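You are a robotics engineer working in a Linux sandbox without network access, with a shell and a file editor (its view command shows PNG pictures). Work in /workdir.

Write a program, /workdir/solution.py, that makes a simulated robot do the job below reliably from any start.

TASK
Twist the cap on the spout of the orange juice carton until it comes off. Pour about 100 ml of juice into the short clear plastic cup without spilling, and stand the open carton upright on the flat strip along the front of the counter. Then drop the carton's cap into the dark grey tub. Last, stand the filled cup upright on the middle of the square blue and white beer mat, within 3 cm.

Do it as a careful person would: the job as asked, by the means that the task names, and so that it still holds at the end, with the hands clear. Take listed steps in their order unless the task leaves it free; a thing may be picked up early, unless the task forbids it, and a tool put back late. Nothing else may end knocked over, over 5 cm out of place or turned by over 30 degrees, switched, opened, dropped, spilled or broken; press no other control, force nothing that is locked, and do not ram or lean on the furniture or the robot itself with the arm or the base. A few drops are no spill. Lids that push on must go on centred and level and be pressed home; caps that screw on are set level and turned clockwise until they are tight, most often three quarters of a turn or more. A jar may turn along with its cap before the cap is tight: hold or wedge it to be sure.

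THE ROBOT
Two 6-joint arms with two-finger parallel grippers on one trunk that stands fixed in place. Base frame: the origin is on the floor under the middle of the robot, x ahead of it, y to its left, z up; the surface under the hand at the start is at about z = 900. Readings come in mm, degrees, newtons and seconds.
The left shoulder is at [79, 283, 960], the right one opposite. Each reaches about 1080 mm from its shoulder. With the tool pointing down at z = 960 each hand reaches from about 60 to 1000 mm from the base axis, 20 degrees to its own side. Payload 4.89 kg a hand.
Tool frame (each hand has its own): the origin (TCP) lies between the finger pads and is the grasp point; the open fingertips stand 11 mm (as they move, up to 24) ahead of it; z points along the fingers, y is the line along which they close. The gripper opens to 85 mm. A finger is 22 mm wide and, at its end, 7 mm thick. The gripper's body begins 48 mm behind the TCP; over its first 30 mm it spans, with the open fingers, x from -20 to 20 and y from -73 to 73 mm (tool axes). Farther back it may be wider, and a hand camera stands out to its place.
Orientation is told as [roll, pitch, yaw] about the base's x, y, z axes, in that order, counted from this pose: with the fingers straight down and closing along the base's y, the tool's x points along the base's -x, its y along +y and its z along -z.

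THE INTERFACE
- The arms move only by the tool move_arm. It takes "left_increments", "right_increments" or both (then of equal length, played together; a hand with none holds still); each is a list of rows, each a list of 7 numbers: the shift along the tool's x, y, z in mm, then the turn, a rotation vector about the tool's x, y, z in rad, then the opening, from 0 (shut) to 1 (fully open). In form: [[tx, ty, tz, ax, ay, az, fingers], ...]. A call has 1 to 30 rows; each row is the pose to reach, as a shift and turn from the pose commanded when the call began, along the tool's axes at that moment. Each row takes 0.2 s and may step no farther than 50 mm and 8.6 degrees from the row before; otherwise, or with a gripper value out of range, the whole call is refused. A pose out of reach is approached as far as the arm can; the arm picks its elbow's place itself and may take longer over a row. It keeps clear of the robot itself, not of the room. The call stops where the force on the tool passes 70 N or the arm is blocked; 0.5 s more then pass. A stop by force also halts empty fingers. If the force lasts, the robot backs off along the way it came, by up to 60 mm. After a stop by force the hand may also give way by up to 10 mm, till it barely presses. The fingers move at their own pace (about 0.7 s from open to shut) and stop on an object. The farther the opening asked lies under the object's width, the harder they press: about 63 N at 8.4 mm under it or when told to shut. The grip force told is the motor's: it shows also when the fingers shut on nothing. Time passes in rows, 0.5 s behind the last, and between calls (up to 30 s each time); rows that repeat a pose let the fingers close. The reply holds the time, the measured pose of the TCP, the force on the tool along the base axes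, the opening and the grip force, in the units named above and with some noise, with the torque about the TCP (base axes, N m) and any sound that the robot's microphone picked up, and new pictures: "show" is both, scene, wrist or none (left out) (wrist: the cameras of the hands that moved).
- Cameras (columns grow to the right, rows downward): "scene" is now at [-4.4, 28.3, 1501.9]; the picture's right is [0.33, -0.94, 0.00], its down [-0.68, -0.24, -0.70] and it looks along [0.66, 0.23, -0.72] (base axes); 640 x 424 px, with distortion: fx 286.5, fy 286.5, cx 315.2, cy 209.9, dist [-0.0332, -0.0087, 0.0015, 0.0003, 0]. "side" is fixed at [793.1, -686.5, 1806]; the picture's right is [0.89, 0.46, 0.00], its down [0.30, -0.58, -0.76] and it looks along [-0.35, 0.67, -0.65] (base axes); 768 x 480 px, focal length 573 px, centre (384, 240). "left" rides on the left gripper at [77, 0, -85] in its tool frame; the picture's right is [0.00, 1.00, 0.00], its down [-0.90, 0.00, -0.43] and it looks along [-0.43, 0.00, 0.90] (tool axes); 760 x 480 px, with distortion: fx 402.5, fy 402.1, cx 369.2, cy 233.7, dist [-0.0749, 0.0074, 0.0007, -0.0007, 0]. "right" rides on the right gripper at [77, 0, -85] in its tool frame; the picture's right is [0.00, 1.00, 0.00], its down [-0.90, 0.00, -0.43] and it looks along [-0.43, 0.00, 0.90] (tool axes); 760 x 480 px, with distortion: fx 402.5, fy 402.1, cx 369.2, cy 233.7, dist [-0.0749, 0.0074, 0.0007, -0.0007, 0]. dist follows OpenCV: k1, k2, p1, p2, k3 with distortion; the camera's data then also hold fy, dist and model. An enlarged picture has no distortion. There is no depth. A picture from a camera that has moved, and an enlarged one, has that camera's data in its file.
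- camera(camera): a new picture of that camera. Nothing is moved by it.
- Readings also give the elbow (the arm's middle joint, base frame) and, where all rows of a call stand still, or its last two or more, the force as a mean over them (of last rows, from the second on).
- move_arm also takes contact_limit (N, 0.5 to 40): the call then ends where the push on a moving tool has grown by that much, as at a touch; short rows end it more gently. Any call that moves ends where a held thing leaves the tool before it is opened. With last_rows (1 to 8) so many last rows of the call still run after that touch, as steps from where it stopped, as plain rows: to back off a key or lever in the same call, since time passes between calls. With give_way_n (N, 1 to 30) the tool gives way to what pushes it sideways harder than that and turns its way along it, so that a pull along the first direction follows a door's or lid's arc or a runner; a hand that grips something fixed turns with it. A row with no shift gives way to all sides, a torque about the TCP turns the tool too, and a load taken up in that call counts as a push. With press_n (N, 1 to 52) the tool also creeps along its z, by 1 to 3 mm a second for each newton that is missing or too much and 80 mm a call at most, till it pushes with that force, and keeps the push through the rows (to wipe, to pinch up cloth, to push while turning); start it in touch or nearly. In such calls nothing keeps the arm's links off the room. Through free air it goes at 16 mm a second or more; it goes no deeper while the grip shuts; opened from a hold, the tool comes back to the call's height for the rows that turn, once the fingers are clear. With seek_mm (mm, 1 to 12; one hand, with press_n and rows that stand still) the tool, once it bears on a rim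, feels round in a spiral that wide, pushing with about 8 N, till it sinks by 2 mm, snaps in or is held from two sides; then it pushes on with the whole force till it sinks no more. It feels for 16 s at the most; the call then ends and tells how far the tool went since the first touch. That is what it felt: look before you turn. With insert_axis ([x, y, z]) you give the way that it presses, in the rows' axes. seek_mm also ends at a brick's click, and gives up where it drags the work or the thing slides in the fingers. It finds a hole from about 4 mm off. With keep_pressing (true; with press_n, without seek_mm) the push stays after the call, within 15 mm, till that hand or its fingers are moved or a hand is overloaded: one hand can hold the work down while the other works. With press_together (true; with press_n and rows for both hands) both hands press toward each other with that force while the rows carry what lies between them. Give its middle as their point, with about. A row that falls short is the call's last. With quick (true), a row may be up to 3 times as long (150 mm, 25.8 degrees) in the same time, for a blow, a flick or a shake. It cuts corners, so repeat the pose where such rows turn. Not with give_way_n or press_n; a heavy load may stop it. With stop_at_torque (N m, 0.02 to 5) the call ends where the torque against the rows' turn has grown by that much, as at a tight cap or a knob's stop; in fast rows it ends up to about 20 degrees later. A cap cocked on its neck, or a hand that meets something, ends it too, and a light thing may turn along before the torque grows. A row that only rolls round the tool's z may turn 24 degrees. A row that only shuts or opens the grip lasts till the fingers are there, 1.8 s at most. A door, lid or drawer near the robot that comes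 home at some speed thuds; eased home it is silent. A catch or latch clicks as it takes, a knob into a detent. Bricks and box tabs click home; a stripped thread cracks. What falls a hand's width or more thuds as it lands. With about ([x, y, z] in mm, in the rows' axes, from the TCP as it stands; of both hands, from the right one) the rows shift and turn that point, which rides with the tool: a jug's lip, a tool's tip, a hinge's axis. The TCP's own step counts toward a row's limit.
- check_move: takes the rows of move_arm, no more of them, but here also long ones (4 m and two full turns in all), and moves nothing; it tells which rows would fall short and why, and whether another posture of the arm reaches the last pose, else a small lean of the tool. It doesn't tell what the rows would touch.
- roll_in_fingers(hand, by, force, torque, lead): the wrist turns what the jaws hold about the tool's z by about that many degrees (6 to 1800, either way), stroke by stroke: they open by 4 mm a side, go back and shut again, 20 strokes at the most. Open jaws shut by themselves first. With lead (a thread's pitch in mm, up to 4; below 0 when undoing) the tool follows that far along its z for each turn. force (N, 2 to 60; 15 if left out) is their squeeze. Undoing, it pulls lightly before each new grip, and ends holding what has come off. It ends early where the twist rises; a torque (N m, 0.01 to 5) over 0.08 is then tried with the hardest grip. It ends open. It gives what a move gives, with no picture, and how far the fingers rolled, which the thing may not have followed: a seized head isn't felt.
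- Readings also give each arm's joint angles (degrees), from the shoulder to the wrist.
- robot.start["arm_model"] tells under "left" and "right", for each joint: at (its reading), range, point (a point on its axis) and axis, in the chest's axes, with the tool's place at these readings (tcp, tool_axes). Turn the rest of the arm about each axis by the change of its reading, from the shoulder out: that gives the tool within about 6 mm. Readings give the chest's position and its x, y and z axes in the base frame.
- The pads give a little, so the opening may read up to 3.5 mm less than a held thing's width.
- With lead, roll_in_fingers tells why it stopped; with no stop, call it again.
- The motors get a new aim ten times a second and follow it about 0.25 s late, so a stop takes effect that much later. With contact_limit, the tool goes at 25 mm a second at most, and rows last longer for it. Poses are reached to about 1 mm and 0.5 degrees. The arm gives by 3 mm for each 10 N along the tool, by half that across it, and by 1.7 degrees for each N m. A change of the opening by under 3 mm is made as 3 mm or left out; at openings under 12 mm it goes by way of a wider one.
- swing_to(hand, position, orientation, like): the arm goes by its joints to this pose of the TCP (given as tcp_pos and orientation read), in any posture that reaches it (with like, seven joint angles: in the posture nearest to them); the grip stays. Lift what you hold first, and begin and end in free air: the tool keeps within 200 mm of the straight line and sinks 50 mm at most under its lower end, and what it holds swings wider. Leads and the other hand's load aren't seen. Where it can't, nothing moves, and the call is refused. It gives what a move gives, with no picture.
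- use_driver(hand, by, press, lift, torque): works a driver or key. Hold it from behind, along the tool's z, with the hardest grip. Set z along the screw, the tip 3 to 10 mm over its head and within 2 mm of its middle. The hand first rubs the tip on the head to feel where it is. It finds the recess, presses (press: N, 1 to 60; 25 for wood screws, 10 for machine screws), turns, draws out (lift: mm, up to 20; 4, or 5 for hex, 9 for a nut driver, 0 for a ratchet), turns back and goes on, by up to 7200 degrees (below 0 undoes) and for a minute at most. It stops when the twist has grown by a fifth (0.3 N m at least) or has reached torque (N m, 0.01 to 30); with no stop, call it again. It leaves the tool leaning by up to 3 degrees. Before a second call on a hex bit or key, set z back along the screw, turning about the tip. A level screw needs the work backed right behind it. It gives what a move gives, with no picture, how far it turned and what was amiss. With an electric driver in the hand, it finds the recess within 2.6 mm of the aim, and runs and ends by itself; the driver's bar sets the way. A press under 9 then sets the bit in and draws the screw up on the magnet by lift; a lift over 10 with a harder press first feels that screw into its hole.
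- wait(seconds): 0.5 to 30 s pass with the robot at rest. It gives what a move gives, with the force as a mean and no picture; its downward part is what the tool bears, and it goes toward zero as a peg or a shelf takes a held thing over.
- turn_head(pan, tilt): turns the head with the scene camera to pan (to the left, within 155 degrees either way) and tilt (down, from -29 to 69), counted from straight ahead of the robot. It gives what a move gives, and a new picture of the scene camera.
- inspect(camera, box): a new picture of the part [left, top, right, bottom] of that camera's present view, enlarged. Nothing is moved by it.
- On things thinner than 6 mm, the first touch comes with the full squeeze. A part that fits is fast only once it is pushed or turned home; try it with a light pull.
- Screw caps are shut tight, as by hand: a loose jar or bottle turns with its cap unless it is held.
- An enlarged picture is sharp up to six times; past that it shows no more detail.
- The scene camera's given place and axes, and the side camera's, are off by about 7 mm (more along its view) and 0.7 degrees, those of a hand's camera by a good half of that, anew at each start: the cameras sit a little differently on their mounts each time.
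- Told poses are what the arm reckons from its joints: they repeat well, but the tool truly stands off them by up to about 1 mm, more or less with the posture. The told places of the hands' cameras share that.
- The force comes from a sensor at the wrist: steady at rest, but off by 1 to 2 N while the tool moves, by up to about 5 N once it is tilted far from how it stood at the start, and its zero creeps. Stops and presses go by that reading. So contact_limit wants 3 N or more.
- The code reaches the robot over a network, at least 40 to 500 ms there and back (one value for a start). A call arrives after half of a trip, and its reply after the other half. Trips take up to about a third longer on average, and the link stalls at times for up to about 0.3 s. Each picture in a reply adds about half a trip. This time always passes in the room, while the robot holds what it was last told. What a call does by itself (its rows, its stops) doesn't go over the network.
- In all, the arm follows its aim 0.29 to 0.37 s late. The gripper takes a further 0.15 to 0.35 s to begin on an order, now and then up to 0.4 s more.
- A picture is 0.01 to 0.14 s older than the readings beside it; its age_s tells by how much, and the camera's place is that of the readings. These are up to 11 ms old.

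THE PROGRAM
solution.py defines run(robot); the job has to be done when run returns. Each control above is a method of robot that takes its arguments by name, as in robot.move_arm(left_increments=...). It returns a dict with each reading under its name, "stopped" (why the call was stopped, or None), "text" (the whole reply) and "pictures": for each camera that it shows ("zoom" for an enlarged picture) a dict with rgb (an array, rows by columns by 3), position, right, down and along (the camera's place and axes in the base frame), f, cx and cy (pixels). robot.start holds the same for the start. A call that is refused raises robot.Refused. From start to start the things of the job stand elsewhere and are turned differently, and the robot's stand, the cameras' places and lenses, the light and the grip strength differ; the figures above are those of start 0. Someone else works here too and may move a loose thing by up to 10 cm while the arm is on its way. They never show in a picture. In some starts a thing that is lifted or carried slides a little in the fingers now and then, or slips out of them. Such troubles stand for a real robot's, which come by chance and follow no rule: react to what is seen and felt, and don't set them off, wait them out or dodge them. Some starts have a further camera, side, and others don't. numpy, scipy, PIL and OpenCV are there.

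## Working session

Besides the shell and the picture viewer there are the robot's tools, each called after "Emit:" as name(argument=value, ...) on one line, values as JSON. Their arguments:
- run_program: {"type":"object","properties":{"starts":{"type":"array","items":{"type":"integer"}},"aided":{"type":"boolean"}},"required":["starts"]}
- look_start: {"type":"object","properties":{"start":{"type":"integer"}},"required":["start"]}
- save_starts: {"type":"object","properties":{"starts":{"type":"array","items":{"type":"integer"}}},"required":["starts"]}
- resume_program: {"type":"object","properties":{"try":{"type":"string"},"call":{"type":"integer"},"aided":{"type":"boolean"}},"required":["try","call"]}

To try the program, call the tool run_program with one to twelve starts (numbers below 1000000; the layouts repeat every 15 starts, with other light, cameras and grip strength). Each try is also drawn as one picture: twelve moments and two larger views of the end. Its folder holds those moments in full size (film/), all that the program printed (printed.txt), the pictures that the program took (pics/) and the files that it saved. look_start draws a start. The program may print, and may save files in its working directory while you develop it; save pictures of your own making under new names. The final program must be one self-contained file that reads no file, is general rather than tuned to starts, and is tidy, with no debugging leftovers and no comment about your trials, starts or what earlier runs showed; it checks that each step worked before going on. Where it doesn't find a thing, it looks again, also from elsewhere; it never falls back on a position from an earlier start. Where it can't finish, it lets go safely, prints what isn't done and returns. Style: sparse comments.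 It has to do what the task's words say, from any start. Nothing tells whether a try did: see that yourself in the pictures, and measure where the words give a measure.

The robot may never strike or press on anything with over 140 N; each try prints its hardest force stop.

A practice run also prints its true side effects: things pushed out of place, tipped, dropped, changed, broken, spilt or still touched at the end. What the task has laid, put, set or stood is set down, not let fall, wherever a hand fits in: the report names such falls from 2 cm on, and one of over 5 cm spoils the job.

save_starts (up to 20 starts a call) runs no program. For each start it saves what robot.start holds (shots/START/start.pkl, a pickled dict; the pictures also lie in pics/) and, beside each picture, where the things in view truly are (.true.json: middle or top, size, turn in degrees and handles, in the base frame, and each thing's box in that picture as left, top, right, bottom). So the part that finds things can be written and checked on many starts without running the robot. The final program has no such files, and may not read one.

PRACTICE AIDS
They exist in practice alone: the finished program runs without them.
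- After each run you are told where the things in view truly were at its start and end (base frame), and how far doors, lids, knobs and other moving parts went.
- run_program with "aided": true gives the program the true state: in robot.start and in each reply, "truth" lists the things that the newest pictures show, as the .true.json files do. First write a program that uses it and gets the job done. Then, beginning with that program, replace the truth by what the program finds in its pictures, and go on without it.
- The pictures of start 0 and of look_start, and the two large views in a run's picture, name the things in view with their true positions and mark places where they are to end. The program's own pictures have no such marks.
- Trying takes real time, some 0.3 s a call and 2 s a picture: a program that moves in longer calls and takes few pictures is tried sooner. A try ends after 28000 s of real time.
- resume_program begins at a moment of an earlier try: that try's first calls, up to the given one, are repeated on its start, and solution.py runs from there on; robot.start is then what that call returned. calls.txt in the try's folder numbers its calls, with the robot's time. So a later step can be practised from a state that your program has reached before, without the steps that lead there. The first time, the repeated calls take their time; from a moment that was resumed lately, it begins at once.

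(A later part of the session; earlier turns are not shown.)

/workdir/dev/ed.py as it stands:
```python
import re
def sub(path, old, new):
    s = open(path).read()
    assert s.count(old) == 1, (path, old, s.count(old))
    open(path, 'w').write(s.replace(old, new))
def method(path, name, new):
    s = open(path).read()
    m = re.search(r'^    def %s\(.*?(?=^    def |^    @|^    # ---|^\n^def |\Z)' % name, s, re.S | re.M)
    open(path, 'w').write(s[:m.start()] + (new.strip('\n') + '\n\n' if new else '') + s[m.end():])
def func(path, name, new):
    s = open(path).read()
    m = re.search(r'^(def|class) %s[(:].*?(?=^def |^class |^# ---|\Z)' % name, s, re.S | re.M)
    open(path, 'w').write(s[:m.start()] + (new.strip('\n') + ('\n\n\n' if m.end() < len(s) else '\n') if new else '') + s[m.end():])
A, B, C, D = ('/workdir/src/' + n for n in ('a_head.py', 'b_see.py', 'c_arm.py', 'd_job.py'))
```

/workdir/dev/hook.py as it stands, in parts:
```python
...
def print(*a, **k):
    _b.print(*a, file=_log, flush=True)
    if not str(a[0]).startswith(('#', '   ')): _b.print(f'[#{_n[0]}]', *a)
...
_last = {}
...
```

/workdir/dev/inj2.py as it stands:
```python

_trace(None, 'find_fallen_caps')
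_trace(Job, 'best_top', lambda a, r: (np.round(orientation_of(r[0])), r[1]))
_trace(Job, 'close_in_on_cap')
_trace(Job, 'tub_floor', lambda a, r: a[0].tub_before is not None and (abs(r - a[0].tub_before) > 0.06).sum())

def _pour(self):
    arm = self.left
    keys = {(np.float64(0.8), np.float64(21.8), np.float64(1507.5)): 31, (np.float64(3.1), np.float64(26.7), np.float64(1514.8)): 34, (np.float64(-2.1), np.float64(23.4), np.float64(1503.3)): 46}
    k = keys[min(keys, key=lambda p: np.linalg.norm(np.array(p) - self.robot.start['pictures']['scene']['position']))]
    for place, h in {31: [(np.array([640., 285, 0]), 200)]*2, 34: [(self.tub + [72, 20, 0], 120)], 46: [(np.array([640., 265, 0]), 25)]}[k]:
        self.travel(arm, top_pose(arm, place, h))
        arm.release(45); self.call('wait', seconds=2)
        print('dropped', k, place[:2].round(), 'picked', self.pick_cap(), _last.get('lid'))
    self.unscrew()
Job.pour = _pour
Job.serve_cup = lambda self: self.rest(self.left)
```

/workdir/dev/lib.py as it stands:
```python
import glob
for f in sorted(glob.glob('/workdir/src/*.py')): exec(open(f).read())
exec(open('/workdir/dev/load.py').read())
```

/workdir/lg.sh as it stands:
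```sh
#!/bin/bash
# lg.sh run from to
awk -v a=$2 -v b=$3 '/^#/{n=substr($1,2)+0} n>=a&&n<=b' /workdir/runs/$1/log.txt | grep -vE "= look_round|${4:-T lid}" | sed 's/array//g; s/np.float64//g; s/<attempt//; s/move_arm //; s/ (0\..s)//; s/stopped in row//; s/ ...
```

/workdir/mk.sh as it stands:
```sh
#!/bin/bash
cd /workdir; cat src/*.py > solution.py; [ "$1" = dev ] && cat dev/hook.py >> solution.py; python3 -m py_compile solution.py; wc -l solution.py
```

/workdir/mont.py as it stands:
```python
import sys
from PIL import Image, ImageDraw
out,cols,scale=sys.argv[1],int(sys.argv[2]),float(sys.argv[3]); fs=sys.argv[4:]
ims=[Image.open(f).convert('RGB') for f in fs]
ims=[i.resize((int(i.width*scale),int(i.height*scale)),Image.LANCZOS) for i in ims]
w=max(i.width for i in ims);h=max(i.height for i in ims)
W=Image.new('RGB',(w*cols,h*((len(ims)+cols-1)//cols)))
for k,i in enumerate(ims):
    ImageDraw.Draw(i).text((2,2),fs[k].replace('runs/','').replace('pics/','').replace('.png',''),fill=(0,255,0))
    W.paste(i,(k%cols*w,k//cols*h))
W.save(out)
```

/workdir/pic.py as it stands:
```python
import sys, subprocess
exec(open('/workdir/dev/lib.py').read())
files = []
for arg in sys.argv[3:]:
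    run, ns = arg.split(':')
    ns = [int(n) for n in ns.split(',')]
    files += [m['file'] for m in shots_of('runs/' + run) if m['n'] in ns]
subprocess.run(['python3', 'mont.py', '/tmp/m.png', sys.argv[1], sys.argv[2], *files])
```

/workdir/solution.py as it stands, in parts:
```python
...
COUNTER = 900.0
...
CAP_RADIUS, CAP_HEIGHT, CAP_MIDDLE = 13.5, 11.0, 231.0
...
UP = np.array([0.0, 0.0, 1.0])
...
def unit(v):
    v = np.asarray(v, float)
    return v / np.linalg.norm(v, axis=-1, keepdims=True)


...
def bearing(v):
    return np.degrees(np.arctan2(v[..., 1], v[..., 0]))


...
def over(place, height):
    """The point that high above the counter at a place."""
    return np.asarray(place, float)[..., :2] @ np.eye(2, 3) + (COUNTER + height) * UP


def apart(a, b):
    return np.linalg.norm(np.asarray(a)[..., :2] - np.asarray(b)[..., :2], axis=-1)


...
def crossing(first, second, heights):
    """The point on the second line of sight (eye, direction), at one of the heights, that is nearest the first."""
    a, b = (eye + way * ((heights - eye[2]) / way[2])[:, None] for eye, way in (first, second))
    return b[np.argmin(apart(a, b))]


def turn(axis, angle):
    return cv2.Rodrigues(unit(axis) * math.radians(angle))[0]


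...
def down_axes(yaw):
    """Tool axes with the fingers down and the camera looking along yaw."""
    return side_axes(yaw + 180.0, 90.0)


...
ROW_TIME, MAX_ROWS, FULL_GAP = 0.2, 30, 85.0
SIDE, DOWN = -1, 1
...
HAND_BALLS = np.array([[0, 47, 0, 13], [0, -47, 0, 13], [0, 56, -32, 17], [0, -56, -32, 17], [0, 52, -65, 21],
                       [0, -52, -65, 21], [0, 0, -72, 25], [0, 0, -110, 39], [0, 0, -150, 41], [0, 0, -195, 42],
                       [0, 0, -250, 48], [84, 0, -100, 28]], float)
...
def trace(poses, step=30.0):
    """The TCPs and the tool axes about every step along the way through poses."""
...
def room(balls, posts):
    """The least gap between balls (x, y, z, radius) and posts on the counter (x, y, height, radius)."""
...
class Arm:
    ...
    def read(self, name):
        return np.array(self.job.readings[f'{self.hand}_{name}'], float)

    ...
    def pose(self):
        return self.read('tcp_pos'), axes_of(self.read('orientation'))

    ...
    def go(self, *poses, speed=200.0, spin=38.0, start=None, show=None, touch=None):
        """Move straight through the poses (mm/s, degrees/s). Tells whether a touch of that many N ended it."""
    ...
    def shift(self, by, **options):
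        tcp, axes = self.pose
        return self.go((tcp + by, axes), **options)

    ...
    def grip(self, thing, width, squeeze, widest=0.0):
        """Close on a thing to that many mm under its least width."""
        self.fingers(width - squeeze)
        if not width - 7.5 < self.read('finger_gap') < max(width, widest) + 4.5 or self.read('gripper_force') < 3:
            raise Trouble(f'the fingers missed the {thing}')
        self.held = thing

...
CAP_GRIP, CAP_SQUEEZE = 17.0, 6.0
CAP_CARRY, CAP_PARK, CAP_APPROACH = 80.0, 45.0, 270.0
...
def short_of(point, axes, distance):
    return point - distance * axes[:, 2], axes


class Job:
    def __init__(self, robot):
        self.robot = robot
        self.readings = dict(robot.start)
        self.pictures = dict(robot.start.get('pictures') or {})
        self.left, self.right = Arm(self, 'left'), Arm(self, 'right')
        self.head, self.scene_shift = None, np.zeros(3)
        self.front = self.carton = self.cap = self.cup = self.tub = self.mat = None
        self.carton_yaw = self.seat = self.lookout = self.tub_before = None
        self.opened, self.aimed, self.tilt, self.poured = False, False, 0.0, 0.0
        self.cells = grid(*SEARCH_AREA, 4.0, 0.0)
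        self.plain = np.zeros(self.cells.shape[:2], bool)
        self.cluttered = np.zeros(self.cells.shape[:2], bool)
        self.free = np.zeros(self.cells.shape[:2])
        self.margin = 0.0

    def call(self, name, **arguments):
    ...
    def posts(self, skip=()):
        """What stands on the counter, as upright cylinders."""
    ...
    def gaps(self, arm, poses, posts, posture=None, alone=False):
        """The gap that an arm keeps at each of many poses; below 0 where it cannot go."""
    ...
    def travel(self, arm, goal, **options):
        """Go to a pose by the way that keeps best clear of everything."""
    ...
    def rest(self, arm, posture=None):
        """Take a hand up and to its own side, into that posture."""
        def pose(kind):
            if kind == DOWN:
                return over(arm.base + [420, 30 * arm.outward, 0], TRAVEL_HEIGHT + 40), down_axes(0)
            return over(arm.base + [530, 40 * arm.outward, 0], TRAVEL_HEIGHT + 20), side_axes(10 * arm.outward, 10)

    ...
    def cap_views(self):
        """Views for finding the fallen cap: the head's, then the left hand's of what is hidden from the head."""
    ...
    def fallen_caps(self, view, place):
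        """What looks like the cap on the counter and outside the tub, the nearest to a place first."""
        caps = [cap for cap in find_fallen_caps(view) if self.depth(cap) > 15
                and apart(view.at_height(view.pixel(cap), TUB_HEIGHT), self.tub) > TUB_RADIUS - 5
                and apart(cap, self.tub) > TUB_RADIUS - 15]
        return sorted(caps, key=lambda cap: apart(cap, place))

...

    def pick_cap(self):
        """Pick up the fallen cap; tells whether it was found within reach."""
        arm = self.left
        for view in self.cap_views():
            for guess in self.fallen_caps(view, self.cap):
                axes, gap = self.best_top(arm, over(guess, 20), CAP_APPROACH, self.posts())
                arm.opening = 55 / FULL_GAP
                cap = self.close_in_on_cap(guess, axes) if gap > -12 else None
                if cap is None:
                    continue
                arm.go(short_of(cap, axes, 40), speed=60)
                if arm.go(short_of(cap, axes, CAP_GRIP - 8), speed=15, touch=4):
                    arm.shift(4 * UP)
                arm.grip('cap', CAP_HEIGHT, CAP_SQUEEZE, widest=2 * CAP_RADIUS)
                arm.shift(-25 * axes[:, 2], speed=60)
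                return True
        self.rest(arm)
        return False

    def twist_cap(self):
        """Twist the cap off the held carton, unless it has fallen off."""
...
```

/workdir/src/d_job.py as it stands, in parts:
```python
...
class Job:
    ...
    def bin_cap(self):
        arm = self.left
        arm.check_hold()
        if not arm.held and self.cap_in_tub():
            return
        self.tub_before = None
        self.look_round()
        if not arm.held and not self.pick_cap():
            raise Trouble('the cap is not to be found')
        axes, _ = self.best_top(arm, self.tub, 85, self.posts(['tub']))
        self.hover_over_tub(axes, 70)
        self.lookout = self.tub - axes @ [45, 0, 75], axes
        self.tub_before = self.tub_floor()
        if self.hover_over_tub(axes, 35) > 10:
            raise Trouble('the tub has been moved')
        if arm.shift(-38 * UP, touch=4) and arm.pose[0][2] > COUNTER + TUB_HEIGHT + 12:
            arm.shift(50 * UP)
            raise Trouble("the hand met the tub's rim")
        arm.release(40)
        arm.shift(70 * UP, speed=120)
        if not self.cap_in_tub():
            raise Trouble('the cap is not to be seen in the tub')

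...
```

```bash
cd /workdir && grep -B2 -A2 "release<_pour" runs/027_start46/log.txt | grep -E "T lid|release" | cut -c1-100; ./lg.sh 029_start31 79 86 'T juice|T plastic|T beer' | cut -c1-130;  ./lg.sh 029_start34 68 73 'T juice|T plastic|T beer' | cut -c1-130; python3 pic.py 2 0.6 029_start31:82,84 029_start34:69,70
```

```text
      T lid [506.0, 447.0, 1173.0] -92.0 1
#60 172.7 move_arm fingers<release<_pour l [505.9, 447.6, 1190.4] F[-0.79, -0.31, -0.29] g45.1/0.1
      T lid [510.0, 451.0, 905.0] -96.0 0
#79 204.7 inspect zoom<cap_views<pick_cap
      = find_fallen_caps [([606. , 277.7, 909. ])]
      = best_top (([  0.,   0., -15.]), (51.50505471828549))
#80 208.3 travel<close_in_on_cap<pick_cap l [606.4, 279.2, 1178.7] F[0.1, 0.2, 0.1] g54.9/0.2
#81 216.6 close_in_on_cap<pick_cap<_pour l [605.6, 277.1, 1013.3] F[-0.1, 0.2, 0.2] g54.9/0.1
      = find_fallen_caps [([618.3, 289.4, 909. ])]
#82 219.8 close_in_on_cap<pick_cap<_pour l [618.0, 289.1, 959.1] F[0.2, -0.3, 0.5] g54.9/0.1
      = find_fallen_caps [([615.9, 291.6, 909. ])]
      = close_in_on_cap [629.8 288.4 884. ]
#83 221.5 pick_cap<_pour l [629.7, 288.6, 924.0] F[0.0, 0.2, 0.8] g54.9/0.1
#84 223.1 pick_cap<_pour l [630.1, 288.6, 919.8] F[0.2, -0.2, 1.1] g54.9/0.1 STOP  4 (left hand): touch
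#85 224.1 pick_cap<_pour l [629.8, 288.6, 923.9] F[0.3, 0.3, -0.2] g54.9/0.0
#86 226.3 fingers<grip<pick_cap l [629.8, 288.6, 923.8] F[0.13, 0.13, -0.13] g4.4/0.1
Trying to pour the juice: the fingers missed the cap.
#68 178.7 inspect zoom<cap_views<pick_cap
      = find_fallen_caps []
#69 182.8 travel<cap_views<pick_cap l [599.2, 591.2, 1229.3] F[-0.2, -0.5, 0.2] g84.8/0.1
      = find_fallen_caps [([525.4, 500.2, 909. ]), ([571.1, 512.3, 909. ])]
      = best_top (([ 0., 20., 10.]), (11.328111125221685))
#70 184.9 travel<close_in_on_cap<pick_cap l [662.1, 528.4, 1163.3] F[0.1, -0.3, 0.1] g54.8/0.1
#71 192.4 close_in_on_cap<pick_cap<_pour l [606.6, 518.7, 1007.6] F[0.0, -0.6, 0.0] g54.8/0.1
      = find_fallen_caps [([569.1, 511.7, 909. ]), ([523.2, 499.7, 909. ])]
#72 195.5 close_in_on_cap<pick_cap<_pour l [590.8, 515.0, 967.2] F[0.3, -1.2, 1.4] g54.8/0.0 STOP  2 (left hand): touch
      = close_in_on_cap None
#73 198.7 travel<rest<pick_cap l [479.5, 451.5, 1270.8] F[0.2, -0.2, -0.2] g54.8/0.1
dropped 34 [578. 520.] picked False ([569.0, 512.0, 905.0], -81.0, 180)
```

View /tmp/m.png

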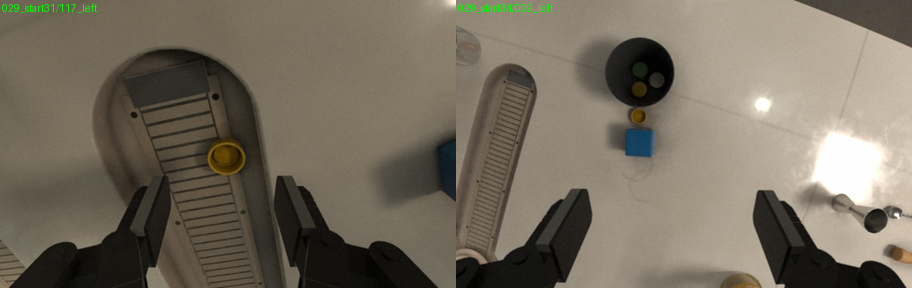

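```bash
cd /workdir && cat > /tmp/e.py <<'EOF'
exec(open('dev/ed.py').read())
method(D, 'best_top', '''
    def best_top(self, arm, point, distance, posts, failed=()):
        """The tool axes with which an arm best comes down on a point from that far, and the gap that it keeps."""
        options = []
        for swerve, lean in itertools.product(range(-150, 151, 30), range(-30, 31, 10)):
            axes = down_axes(bearing(point - arm.base) + swerve) @ turn([0, 1, 0], lean)
            gap = self.gaps(arm, trace([short_of(point, axes, distance), (point, axes)]), posts, DOWN).min()
            sight = np.linspace(point, point + axes @ HAND_BALLS[-1, :3], 8) @ np.eye(3, 4)
            blind = (room(sight[:, None], posts) <= 0).sum()
            stale = sum((axes[:, 1] @ old[:, 1]) ** 2 + (np.abs(axes - old).max() < 0.1) for old in failed)
            options.append((abs(swerve) + 3 * abs(lean) - 20 * min(gap, 22) + 60 * blind + 200 * stale, axes, gap))
        return min(options, key=lambda o: o[0])[1:]
''')
method(D, 'close_in_on_cap', '''
    def grasp_cap(self, cap, axes):
        """Grip the fallen cap after two ever closer looks; tells whether that worked."""
        arm, sights = self.left, []
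        for distance in (105, 55):
            if arm.go(short_of(cap, axes, distance), touch=4, show='wrist'):
                return False
            view = arm.view()
            caps = self.fallen_caps(view, cap)
            if not caps or apart(caps[0], cap) > 0.4 * distance:
                return False
            cap = caps[0]
            sights.append((view.eye, unit(cap - view.eye)))
        cap = crossing(*sights, COUNTER + np.arange(-25, 18.0))
        if arm.go(short_of(cap, axes, 45), short_of(cap, axes, CAP_GRIP - 8), speed=15, touch=4):
            arm.shift(4 * UP)
        if np.linalg.norm(arm.pose[0] - cap) > CAP_GRIP + 11:
            return False
        arm.grip('cap', CAP_HEIGHT, CAP_SQUEEZE, widest=2 * CAP_RADIUS)
        return True
''')
method(D, 'pick_cap', '''
    def pick_cap(self):
        """Pick up the fallen cap; tells whether it could be found and reached."""
        arm = self.left
        for view in self.cap_views():
            for guess in self.fallen_caps(view, self.cap):
                axes, gap = self.best_top(arm, over(guess, 20), CAP_APPROACH, self.posts(), self.failed_grips)
                if gap < -12:
                    continue
                self.failed_grips.append(axes)
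                arm.opening = 55 / FULL_GAP
                self.travel(arm, short_of(guess, axes, CAP_APPROACH))
                if self.grasp_cap(guess, axes):
                    self.failed_grips.clear()
                    arm.shift(-25 * axes[:, 2], speed=60)
                    return True
                arm.shift(-70 * axes[:, 2], speed=100)
        self.rest(arm)
        return False
''')
sub(D, '''        self.margin = 0.0
''', '''        self.margin, self.failed_grips = 0.0, []
''')
EOF
python3 /tmp/e.py; sed -i "s/close_in_on_cap/grasp_cap/" dev/inj?.py; sed -i 's/46: \[(np.array(\[640., 265, 0\]), 25)\]/46: [(np.array([632., 288, 0]), 25), (np.array([680., 262, 0]), 200)]/' dev/inj2.py;  ./mk.sh dev; cat dev/inj2.py >> solution.py
```

```text
1691 solution.py
```

Emit:
run_program(starts=[31,34,46], aided=true)

```text
start 31: the program ran to its end; ended at 373 s after 156 calls; force stops 0; side effects: none; picture: runs/030_start31/film.png
truly, at the start (base frame, mm): juice carton middle [483.0, 145.0, 1016.0], turned 53.0 degrees; plastic cup middle [994.0, 248.0, 933.0], turned -90.0 degrees; counter front strip top [410.0, -300.0, 900.0], turned -90.0 degrees; lid middle [483.0, 145.0, 1131.0], turned 53.0 degrees; scrap tub middle [375.0, 563.0, 938.0], turned -152.0 degrees; beer mat middle [328.0, -134.0, 901.0], turned -124.0 degrees
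truly, at the end (base frame, mm): juice carton middle [380.0, -621.0, 1016.0], turned -72.0 degrees; plastic cup middle [525.0, 138.0, 938.0], turned -109.0 degrees; counter front strip top [410.0, -300.0, 900.0], turned -90.0 degrees; lid middle [374.0, 562.0, 916.0], turned 112.0 degrees; scrap tub middle [375.0, 563.0, 938.0], turned -152.0 degrees; beer mat middle [328.0, -134.0, 901.0], turned -124.0 degrees; crown cap middle [392.0, 552.0, 907.0], turned -152.0 degrees; small block middle [666.0, 460.0, 922.0], turned -76.0 degrees; crown cap middle [357.0, 554.0, 907.0], turned -152.0 degrees; crown cap middle [376.0, 583.0, 907.0], turned -152.0 degrees
truly, parts that move: sugar syrup pump slides from 0 (shut) to 13 (open) mm: -0 at the start, -0 to -0 on the way, -0 at the end; second lane key slides from 0 (shut) to 5 (open) mm: -0 at the start, -0 to -0 on the way, -0 at the end; first lane key slides from 0 (shut) to 5 (open) mm: -0 at the start, -0 to -0 on the way, -0 at the end; third lane key slides from 0 (shut) to 5 (open) mm: -0 at the start, -0 to -0 on the way, -0 at the end; first cup carrier slides from 0 (shut) to 395 (open) mm: 0 at the start, 0 to 0 on the way, -0 at the end; second cup carrier slides from 0 (shut) to 368 (open) mm: 0 at the start, 0 to 0 on the way, 0 at the end; third cup carrier slides from 0 (shut) to 318 (open) mm: 0 at the start, 0 to 0 on the way, 0 at the end; main switch turns from 0 (shut) to 90 (open) degrees: 0 at the start, 0 to 0 on the way, 0 at the end
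[#83] dropped 31 [640. 285.] picked True ([641.0, 285.0, 908.0], -112.0, 0)
[#103] dropped 31 [640. 285.] picked True ([640.0, 284.0, 908.0], -17.0, 0)
[#131] Done.

start 34: the program ran to its end; ended at 328 s after 180 calls; force stops 0; side effects: none; picture: runs/030_start34/film.png
truly, at the start (base frame, mm): juice carton middle [515.0, 163.0, 1016.0], turned 39.0 degrees; plastic cup middle [994.0, 248.0, 933.0], turned -90.0 degrees; counter front strip top [410.0, -300.0, 900.0], turned -90.0 degrees; lid middle [515.0, 163.0, 1131.0], turned 39.0 degrees; scrap tub middle [504.0, 504.0, 938.0], turned -15.0 degrees; beer mat middle [434.0, -129.0, 901.0], turned -80.0 degrees
truly, at the end (base frame, mm): juice carton middle [440.0, -359.0, 1016.0], turned -31.0 degrees; plastic cup middle [546.0, 157.0, 938.0], turned -108.0 degrees; counter front strip top [410.0, -300.0, 900.0], turned -90.0 degrees; lid middle [561.0, 513.0, 905.0], turned -66.0 degrees; scrap tub middle [504.0, 504.0, 938.0], turned -15.0 degrees; beer mat middle [434.0, -129.0, 901.0], turned -80.0 degrees; crown cap middle [490.0, 490.0, 907.0], turned -15.0 degrees; crown cap middle [523.0, 499.0, 907.0], turned -15.0 degrees; crown cap middle [499.0, 523.0, 907.0], turned -15.0 degrees; small block middle [610.0, 530.0, 922.0], turned -76.0 degrees
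truly, parts that move: sugar syrup pump slides from 0 (shut) to 13 (open) mm: -0 at the start, -0 to -0 on the way, -0 at the end; second lane key slides from 0 (shut) to 5 (open) mm: -0 at the start, -0 to -0 on the way, -0 at the end; first lane key slides from 0 (shut) to 5 (open) mm: -0 at the start, -0 to -0 on the way, -0 at the end; third lane key slides from 0 (shut) to 5 (open) mm: -0 at the start, -0 to -0 on the way, -0 at the end; first cup carrier slides from 0 (shut) to 395 (open) mm: 0 at the start, 0 to 0 on the way, -0 at the end; second cup carrier slides from 0 (shut) to 368 (open) mm: 0 at the start, 0 to 0 on the way, 0 at the end; third cup carrier slides from 0 (shut) to 318 (open) mm: 0 at the start, 0 to 0 on the way, 0 at the end; main switch turns from 0 (shut) to 90 (open) degrees: 0 at the start, 0 to 0 on the way, 0 at the end
[#74] dropped 34 [578. 520.] picked False ([561.0, 513.0, 905.0], -66.0, 180)
[#110] Trying to drop the cap into the tub: the cap is not to be found.
[#118] Trying to drop the cap into the tub: the cap is not to be found.
[#126] Trying to drop the cap into the tub: the cap is not to be found.
[#134] Trying to drop the cap into the tub: the cap is not to be found.
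[#142] Trying to drop the cap into the tub: the cap is not to be found.
[#150] Trying to drop the cap into the tub: the cap is not to be found.
[#150] Not done: drop the cap into the tub; stand the cup on the mat

start 46: the program ran to its end; ended at 344 s after 140 calls; force stops 0; side effects: none; picture: runs/030_start46/film.png
truly, at the start (base frame, mm): juice carton middle [483.0, 145.0, 1016.0], turned 53.0 degrees; plastic cup middle [994.0, 248.0, 933.0], turned -90.0 degrees; counter front strip top [410.0, -300.0, 900.0], turned -90.0 degrees; lid middle [483.0, 145.0, 1131.0], turned 53.0 degrees; scrap tub middle [375.0, 563.0, 938.0], turned -152.0 degrees; beer mat middle [328.0, -134.0, 901.0], turned -124.0 degrees
truly, at the end (base frame, mm): juice carton middle [442.0, -322.0, 1016.0], turned -25.0 degrees; plastic cup middle [604.0, 138.0, 938.0], turned -106.0 degrees; counter front strip top [410.0, -300.0, 900.0], turned -90.0 degrees; lid middle [371.0, 561.0, 916.0], turned -7.0 degrees; scrap tub middle [375.0, 563.0, 938.0], turned -152.0 degrees; beer mat middle [328.0, -134.0, 901.0], turned -124.0 degrees; crown cap middle [392.0, 552.0, 907.0], turned -152.0 degrees; small block middle [666.0, 460.0, 922.0], turned -76.0 degrees; crown cap middle [357.0, 554.0, 907.0], turned -152.0 degrees; crown cap middle [376.0, 583.0, 907.0], turned -152.0 degrees
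truly, parts that move: sugar syrup pump slides from 0 (shut) to 13 (open) mm: -0 at the start, -0 to -0 on the way, -0 at the end; second lane key slides from 0 (shut) to 5 (open) mm: -0 at the start, -0 to -0 on the way, -0 at the end; first lane key slides from 0 (shut) to 5 (open) mm: -0 at the start, -0 to -0 on the way, -0 at the end; third lane key slides from 0 (shut) to 5 (open) mm: -0 at the start, -0 to -0 on the way, -0 at the end; first cup carrier slides from 0 (shut) to 395 (open) mm: 0 at the start, 0 to 0 on the way, 0 at the end; second cup carrier slides from 0 (shut) to 368 (open) mm: 0 at the start, 0 to 0 on the way, 0 at the end; third cup carrier slides from 0 (shut) to 318 (open) mm: 0 at the start, 0 to 0 on the way, 0 at the end; main switch turns from 0 (shut) to 90 (open) degrees: 0 at the start, 0 to 0 on the way, 0 at the end
[#80] dropped 46 [632. 288.] picked True ([630.0, 288.0, 908.0], -109.0, 0)
[#92] dropped 46 [680. 262.] picked True ([681.0, 261.0, 908.0], -19.0, 0)
[#117] Done.
```

```bash
cd /workdir && ./mk.sh
```

```text
1630 solution.py
```

```bash
cd /workdir && python3 - <<'EOF'
s=open('dev/inj2.py').read()
keys=[l for l in s.split('\n') if 'keys' in l]
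open('dev/inj3.py','w').write('''
Job.pour = lambda self: None
Job.serve_cup = lambda self: self.rest(self.left)
_rel = Arm.release
def _r(arm, gap=FULL_GAP):
    self = arm.job
'''+'\n'.join(keys)+'''
    if gap == 40:
        if k == 34: print('deeper', arm.shift(-40 * UP, touch=3, speed=10), arm.pose[0], _last['lid'])
        else: arm.shift({31: 28, 46: 90}[k] * UP)
    return _rel(arm, gap)
Arm.release = _r
''')
EOF
./mk.sh dev; cat dev/inj3.py >> solution.py
```

```text
1691 solution.py
```

Emit:
run_program(starts=[31,34,46], aided=true)

```text
start 31: the program ran to its end; ended at 249 s after 107 calls; force stops 0; side effects: none; picture: runs/031_start31/film.png
truly, at the start (base frame, mm): juice carton middle [483.0, 145.0, 1016.0], turned 53.0 degrees; plastic cup middle [994.0, 248.0, 933.0], turned -90.0 degrees; counter front strip top [410.0, -300.0, 900.0], turned -90.0 degrees; lid middle [483.0, 145.0, 1131.0], turned 53.0 degrees; scrap tub middle [375.0, 563.0, 938.0], turned -152.0 degrees; beer mat middle [328.0, -134.0, 901.0], turned -124.0 degrees
truly, at the end (base frame, mm): juice carton middle [380.0, -624.0, 1016.0], turned -72.0 degrees; plastic cup middle [523.0, 139.0, 938.0], turned -109.0 degrees; counter front strip top [410.0, -300.0, 900.0], turned -90.0 degrees; lid middle [372.0, 560.0, 916.0], turned -75.0 degrees; scrap tub middle [375.0, 563.0, 938.0], turned -152.0 degrees; beer mat middle [328.0, -134.0, 901.0], turned -124.0 degrees; crown cap middle [392.0, 552.0, 907.0], turned -152.0 degrees; small block middle [666.0, 460.0, 922.0], turned -76.0 degrees; crown cap middle [357.0, 554.0, 907.0], turned -152.0 degrees; crown cap middle [376.0, 583.0, 907.0], turned -152.0 degrees
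truly, parts that move: sugar syrup pump slides from 0 (shut) to 13 (open) mm: -0 at the start, -0 to -0 on the way, -0 at the end; second lane key slides from 0 (shut) to 5 (open) mm: -0 at the start, -0 to -0 on the way, -0 at the end; first lane key slides from 0 (shut) to 5 (open) mm: -0 at the start, -0 to -0 on the way, -0 at the end; third lane key slides from 0 (shut) to 5 (open) mm: -0 at the start, -0 to -0 on the way, -0 at the end; first cup carrier slides from 0 (shut) to 395 (open) mm: 0 at the start, 0 to 0 on the way, 0 at the end; second cup carrier slides from 0 (shut) to 368 (open) mm: 0 at the start, 0 to 0 on the way, 0 at the end; third cup carrier slides from 0 (shut) to 318 (open) mm: 0 at the start, 0 to 0 on the way, 0 at the end; main switch turns from 0 (shut) to 90 (open) degrees: 0 at the start, 0 to 0 on the way, 0 at the end
[#93] Done.

start 34: the program ran to its end; ended at 237 s after 97 calls; force stops 0; side effects: scrap tub was pushed out of place; scrap tub is still touched; picture: runs/031_start34/film.png
truly, at the start (base frame, mm): juice carton middle [515.0, 163.0, 1016.0], turned 39.0 degrees; plastic cup middle [994.0, 248.0, 933.0], turned -90.0 degrees; counter front strip top [410.0, -300.0, 900.0], turned -90.0 degrees; lid middle [515.0, 163.0, 1131.0], turned 39.0 degrees; scrap tub middle [504.0, 504.0, 938.0], turned -15.0 degrees; beer mat middle [434.0, -129.0, 901.0], turned -80.0 degrees
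truly, at the end (base frame, mm): juice carton middle [438.0, -360.0, 1016.0], turned -30.0 degrees; plastic cup middle [545.0, 157.0, 938.0], turned -108.0 degrees; counter front strip top [410.0, -300.0, 900.0], turned -90.0 degrees; lid middle [480.0, 454.0, 1239.0], turned -79.0 degrees; scrap tub middle [480.0, 450.0, 1261.0], turned -25.0 degrees; beer mat middle [434.0, -129.0, 901.0], turned -80.0 degrees; crown cap middle [466.0, 438.0, 1230.0], turned -24.0 degrees; crown cap middle [479.0, 471.0, 1231.0], turned -25.0 degrees; crown cap middle [500.0, 442.0, 1231.0], turned -25.0 degrees; small block middle [610.0, 530.0, 922.0], turned -76.0 degrees
truly, parts that move: sugar syrup pump slides from 0 (shut) to 13 (open) mm: -0 at the start, -0 to -0 on the way, -0 at the end; second lane key slides from 0 (shut) to 5 (open) mm: -0 at the start, -0 to -0 on the way, -0 at the end; first lane key slides from 0 (shut) to 5 (open) mm: -0 at the start, -0 to -0 on the way, -0 at the end; third lane key slides from 0 (shut) to 5 (open) mm: -0 at the start, -0 to -0 on the way, -0 at the end; first cup carrier slides from 0 (shut) to 395 (open) mm: 0 at the start, 0 to 0 on the way, 0 at the end; second cup carrier slides from 0 (shut) to 368 (open) mm: 0 at the start, 0 to 0 on the way, 0 at the end; third cup carrier slides from 0 (shut) to 318 (open) mm: 0 at the start, 0 to 0 on the way, 0 at the end; main switch turns from 0 (shut) to 90 (open) degrees: 0 at the start, 0 to 0 on the way, 0 at the end
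[#79] deeper True [502.2 504.5 945.5] ([503.0, 504.0, 929.0], -73.0, 1)
[#83] Done.

start 46: the program ran to its end; ended at 234 s after 95 calls; force stops 0; side effects: none; picture: runs/031_start46/film.png
truly, at the start (base frame, mm): juice carton middle [483.0, 145.0, 1016.0], turned 53.0 degrees; plastic cup middle [994.0, 248.0, 933.0], turned -90.0 degrees; counter front strip top [410.0, -300.0, 900.0], turned -90.0 degrees; lid middle [483.0, 145.0, 1131.0], turned 53.0 degrees; scrap tub middle [375.0, 563.0, 938.0], turned -152.0 degrees; beer mat middle [328.0, -134.0, 901.0], turned -124.0 degrees
truly, at the end (base frame, mm): juice carton middle [441.0, -321.0, 1016.0], turned -25.0 degrees; plastic cup middle [600.0, 140.0, 938.0], turned -105.0 degrees; counter front strip top [410.0, -300.0, 900.0], turned -90.0 degrees; lid middle [374.0, 562.0, 916.0], turned -77.0 degrees; scrap tub middle [375.0, 563.0, 938.0], turned -152.0 degrees; beer mat middle [328.0, -134.0, 901.0], turned -124.0 degrees; crown cap middle [392.0, 552.0, 907.0], turned -152.0 degrees; small block middle [666.0, 460.0, 922.0], turned -76.0 degrees; crown cap middle [357.0, 554.0, 907.0], turned -152.0 degrees; crown cap middle [376.0, 583.0, 907.0], turned -152.0 degrees
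truly, parts that move: sugar syrup pump slides from 0 (shut) to 13 (open) mm: -0 at the start, -0 to -0 on the way, -0 at the end; second lane key slides from 0 (shut) to 5 (open) mm: -0 at the start, -0 to -0 on the way, -0 at the end; first lane key slides from 0 (shut) to 5 (open) mm: -0 at the start, -0 to -0 on the way, -0 at the end; third lane key slides from 0 (shut) to 5 (open) mm: -0 at the start, -0 to -0 on the way, -0 at the end; first cup carrier slides from 0 (shut) to 395 (open) mm: 0 at the start, 0 to 0 on the way, -0 at the end; second cup carrier slides from 0 (shut) to 368 (open) mm: 0 at the start, 0 to 0 on the way, 0 at the end; third cup carrier slides from 0 (shut) to 318 (open) mm: 0 at the start, 0 to 0 on the way, 0 at the end; main switch turns from 0 (shut) to 90 (open) degrees: 0 at the start, 0 to 0 on the way, 0 at the end
[#81] Done.
```

```bash
cd /workdir && ./mk.sh
```

```text
1630 solution.py
```

```bash
cd /workdir && sed -i "s/raise Trouble('the cap is not to be found')/raise Trouble('the fallen cap cannot be found or reached')/" src/d_job.py && ./mk.sh dev; awk 'length>120{print FILENAME": "FNR": "length}' src/*.py
```

```text
1691 solution.py
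```

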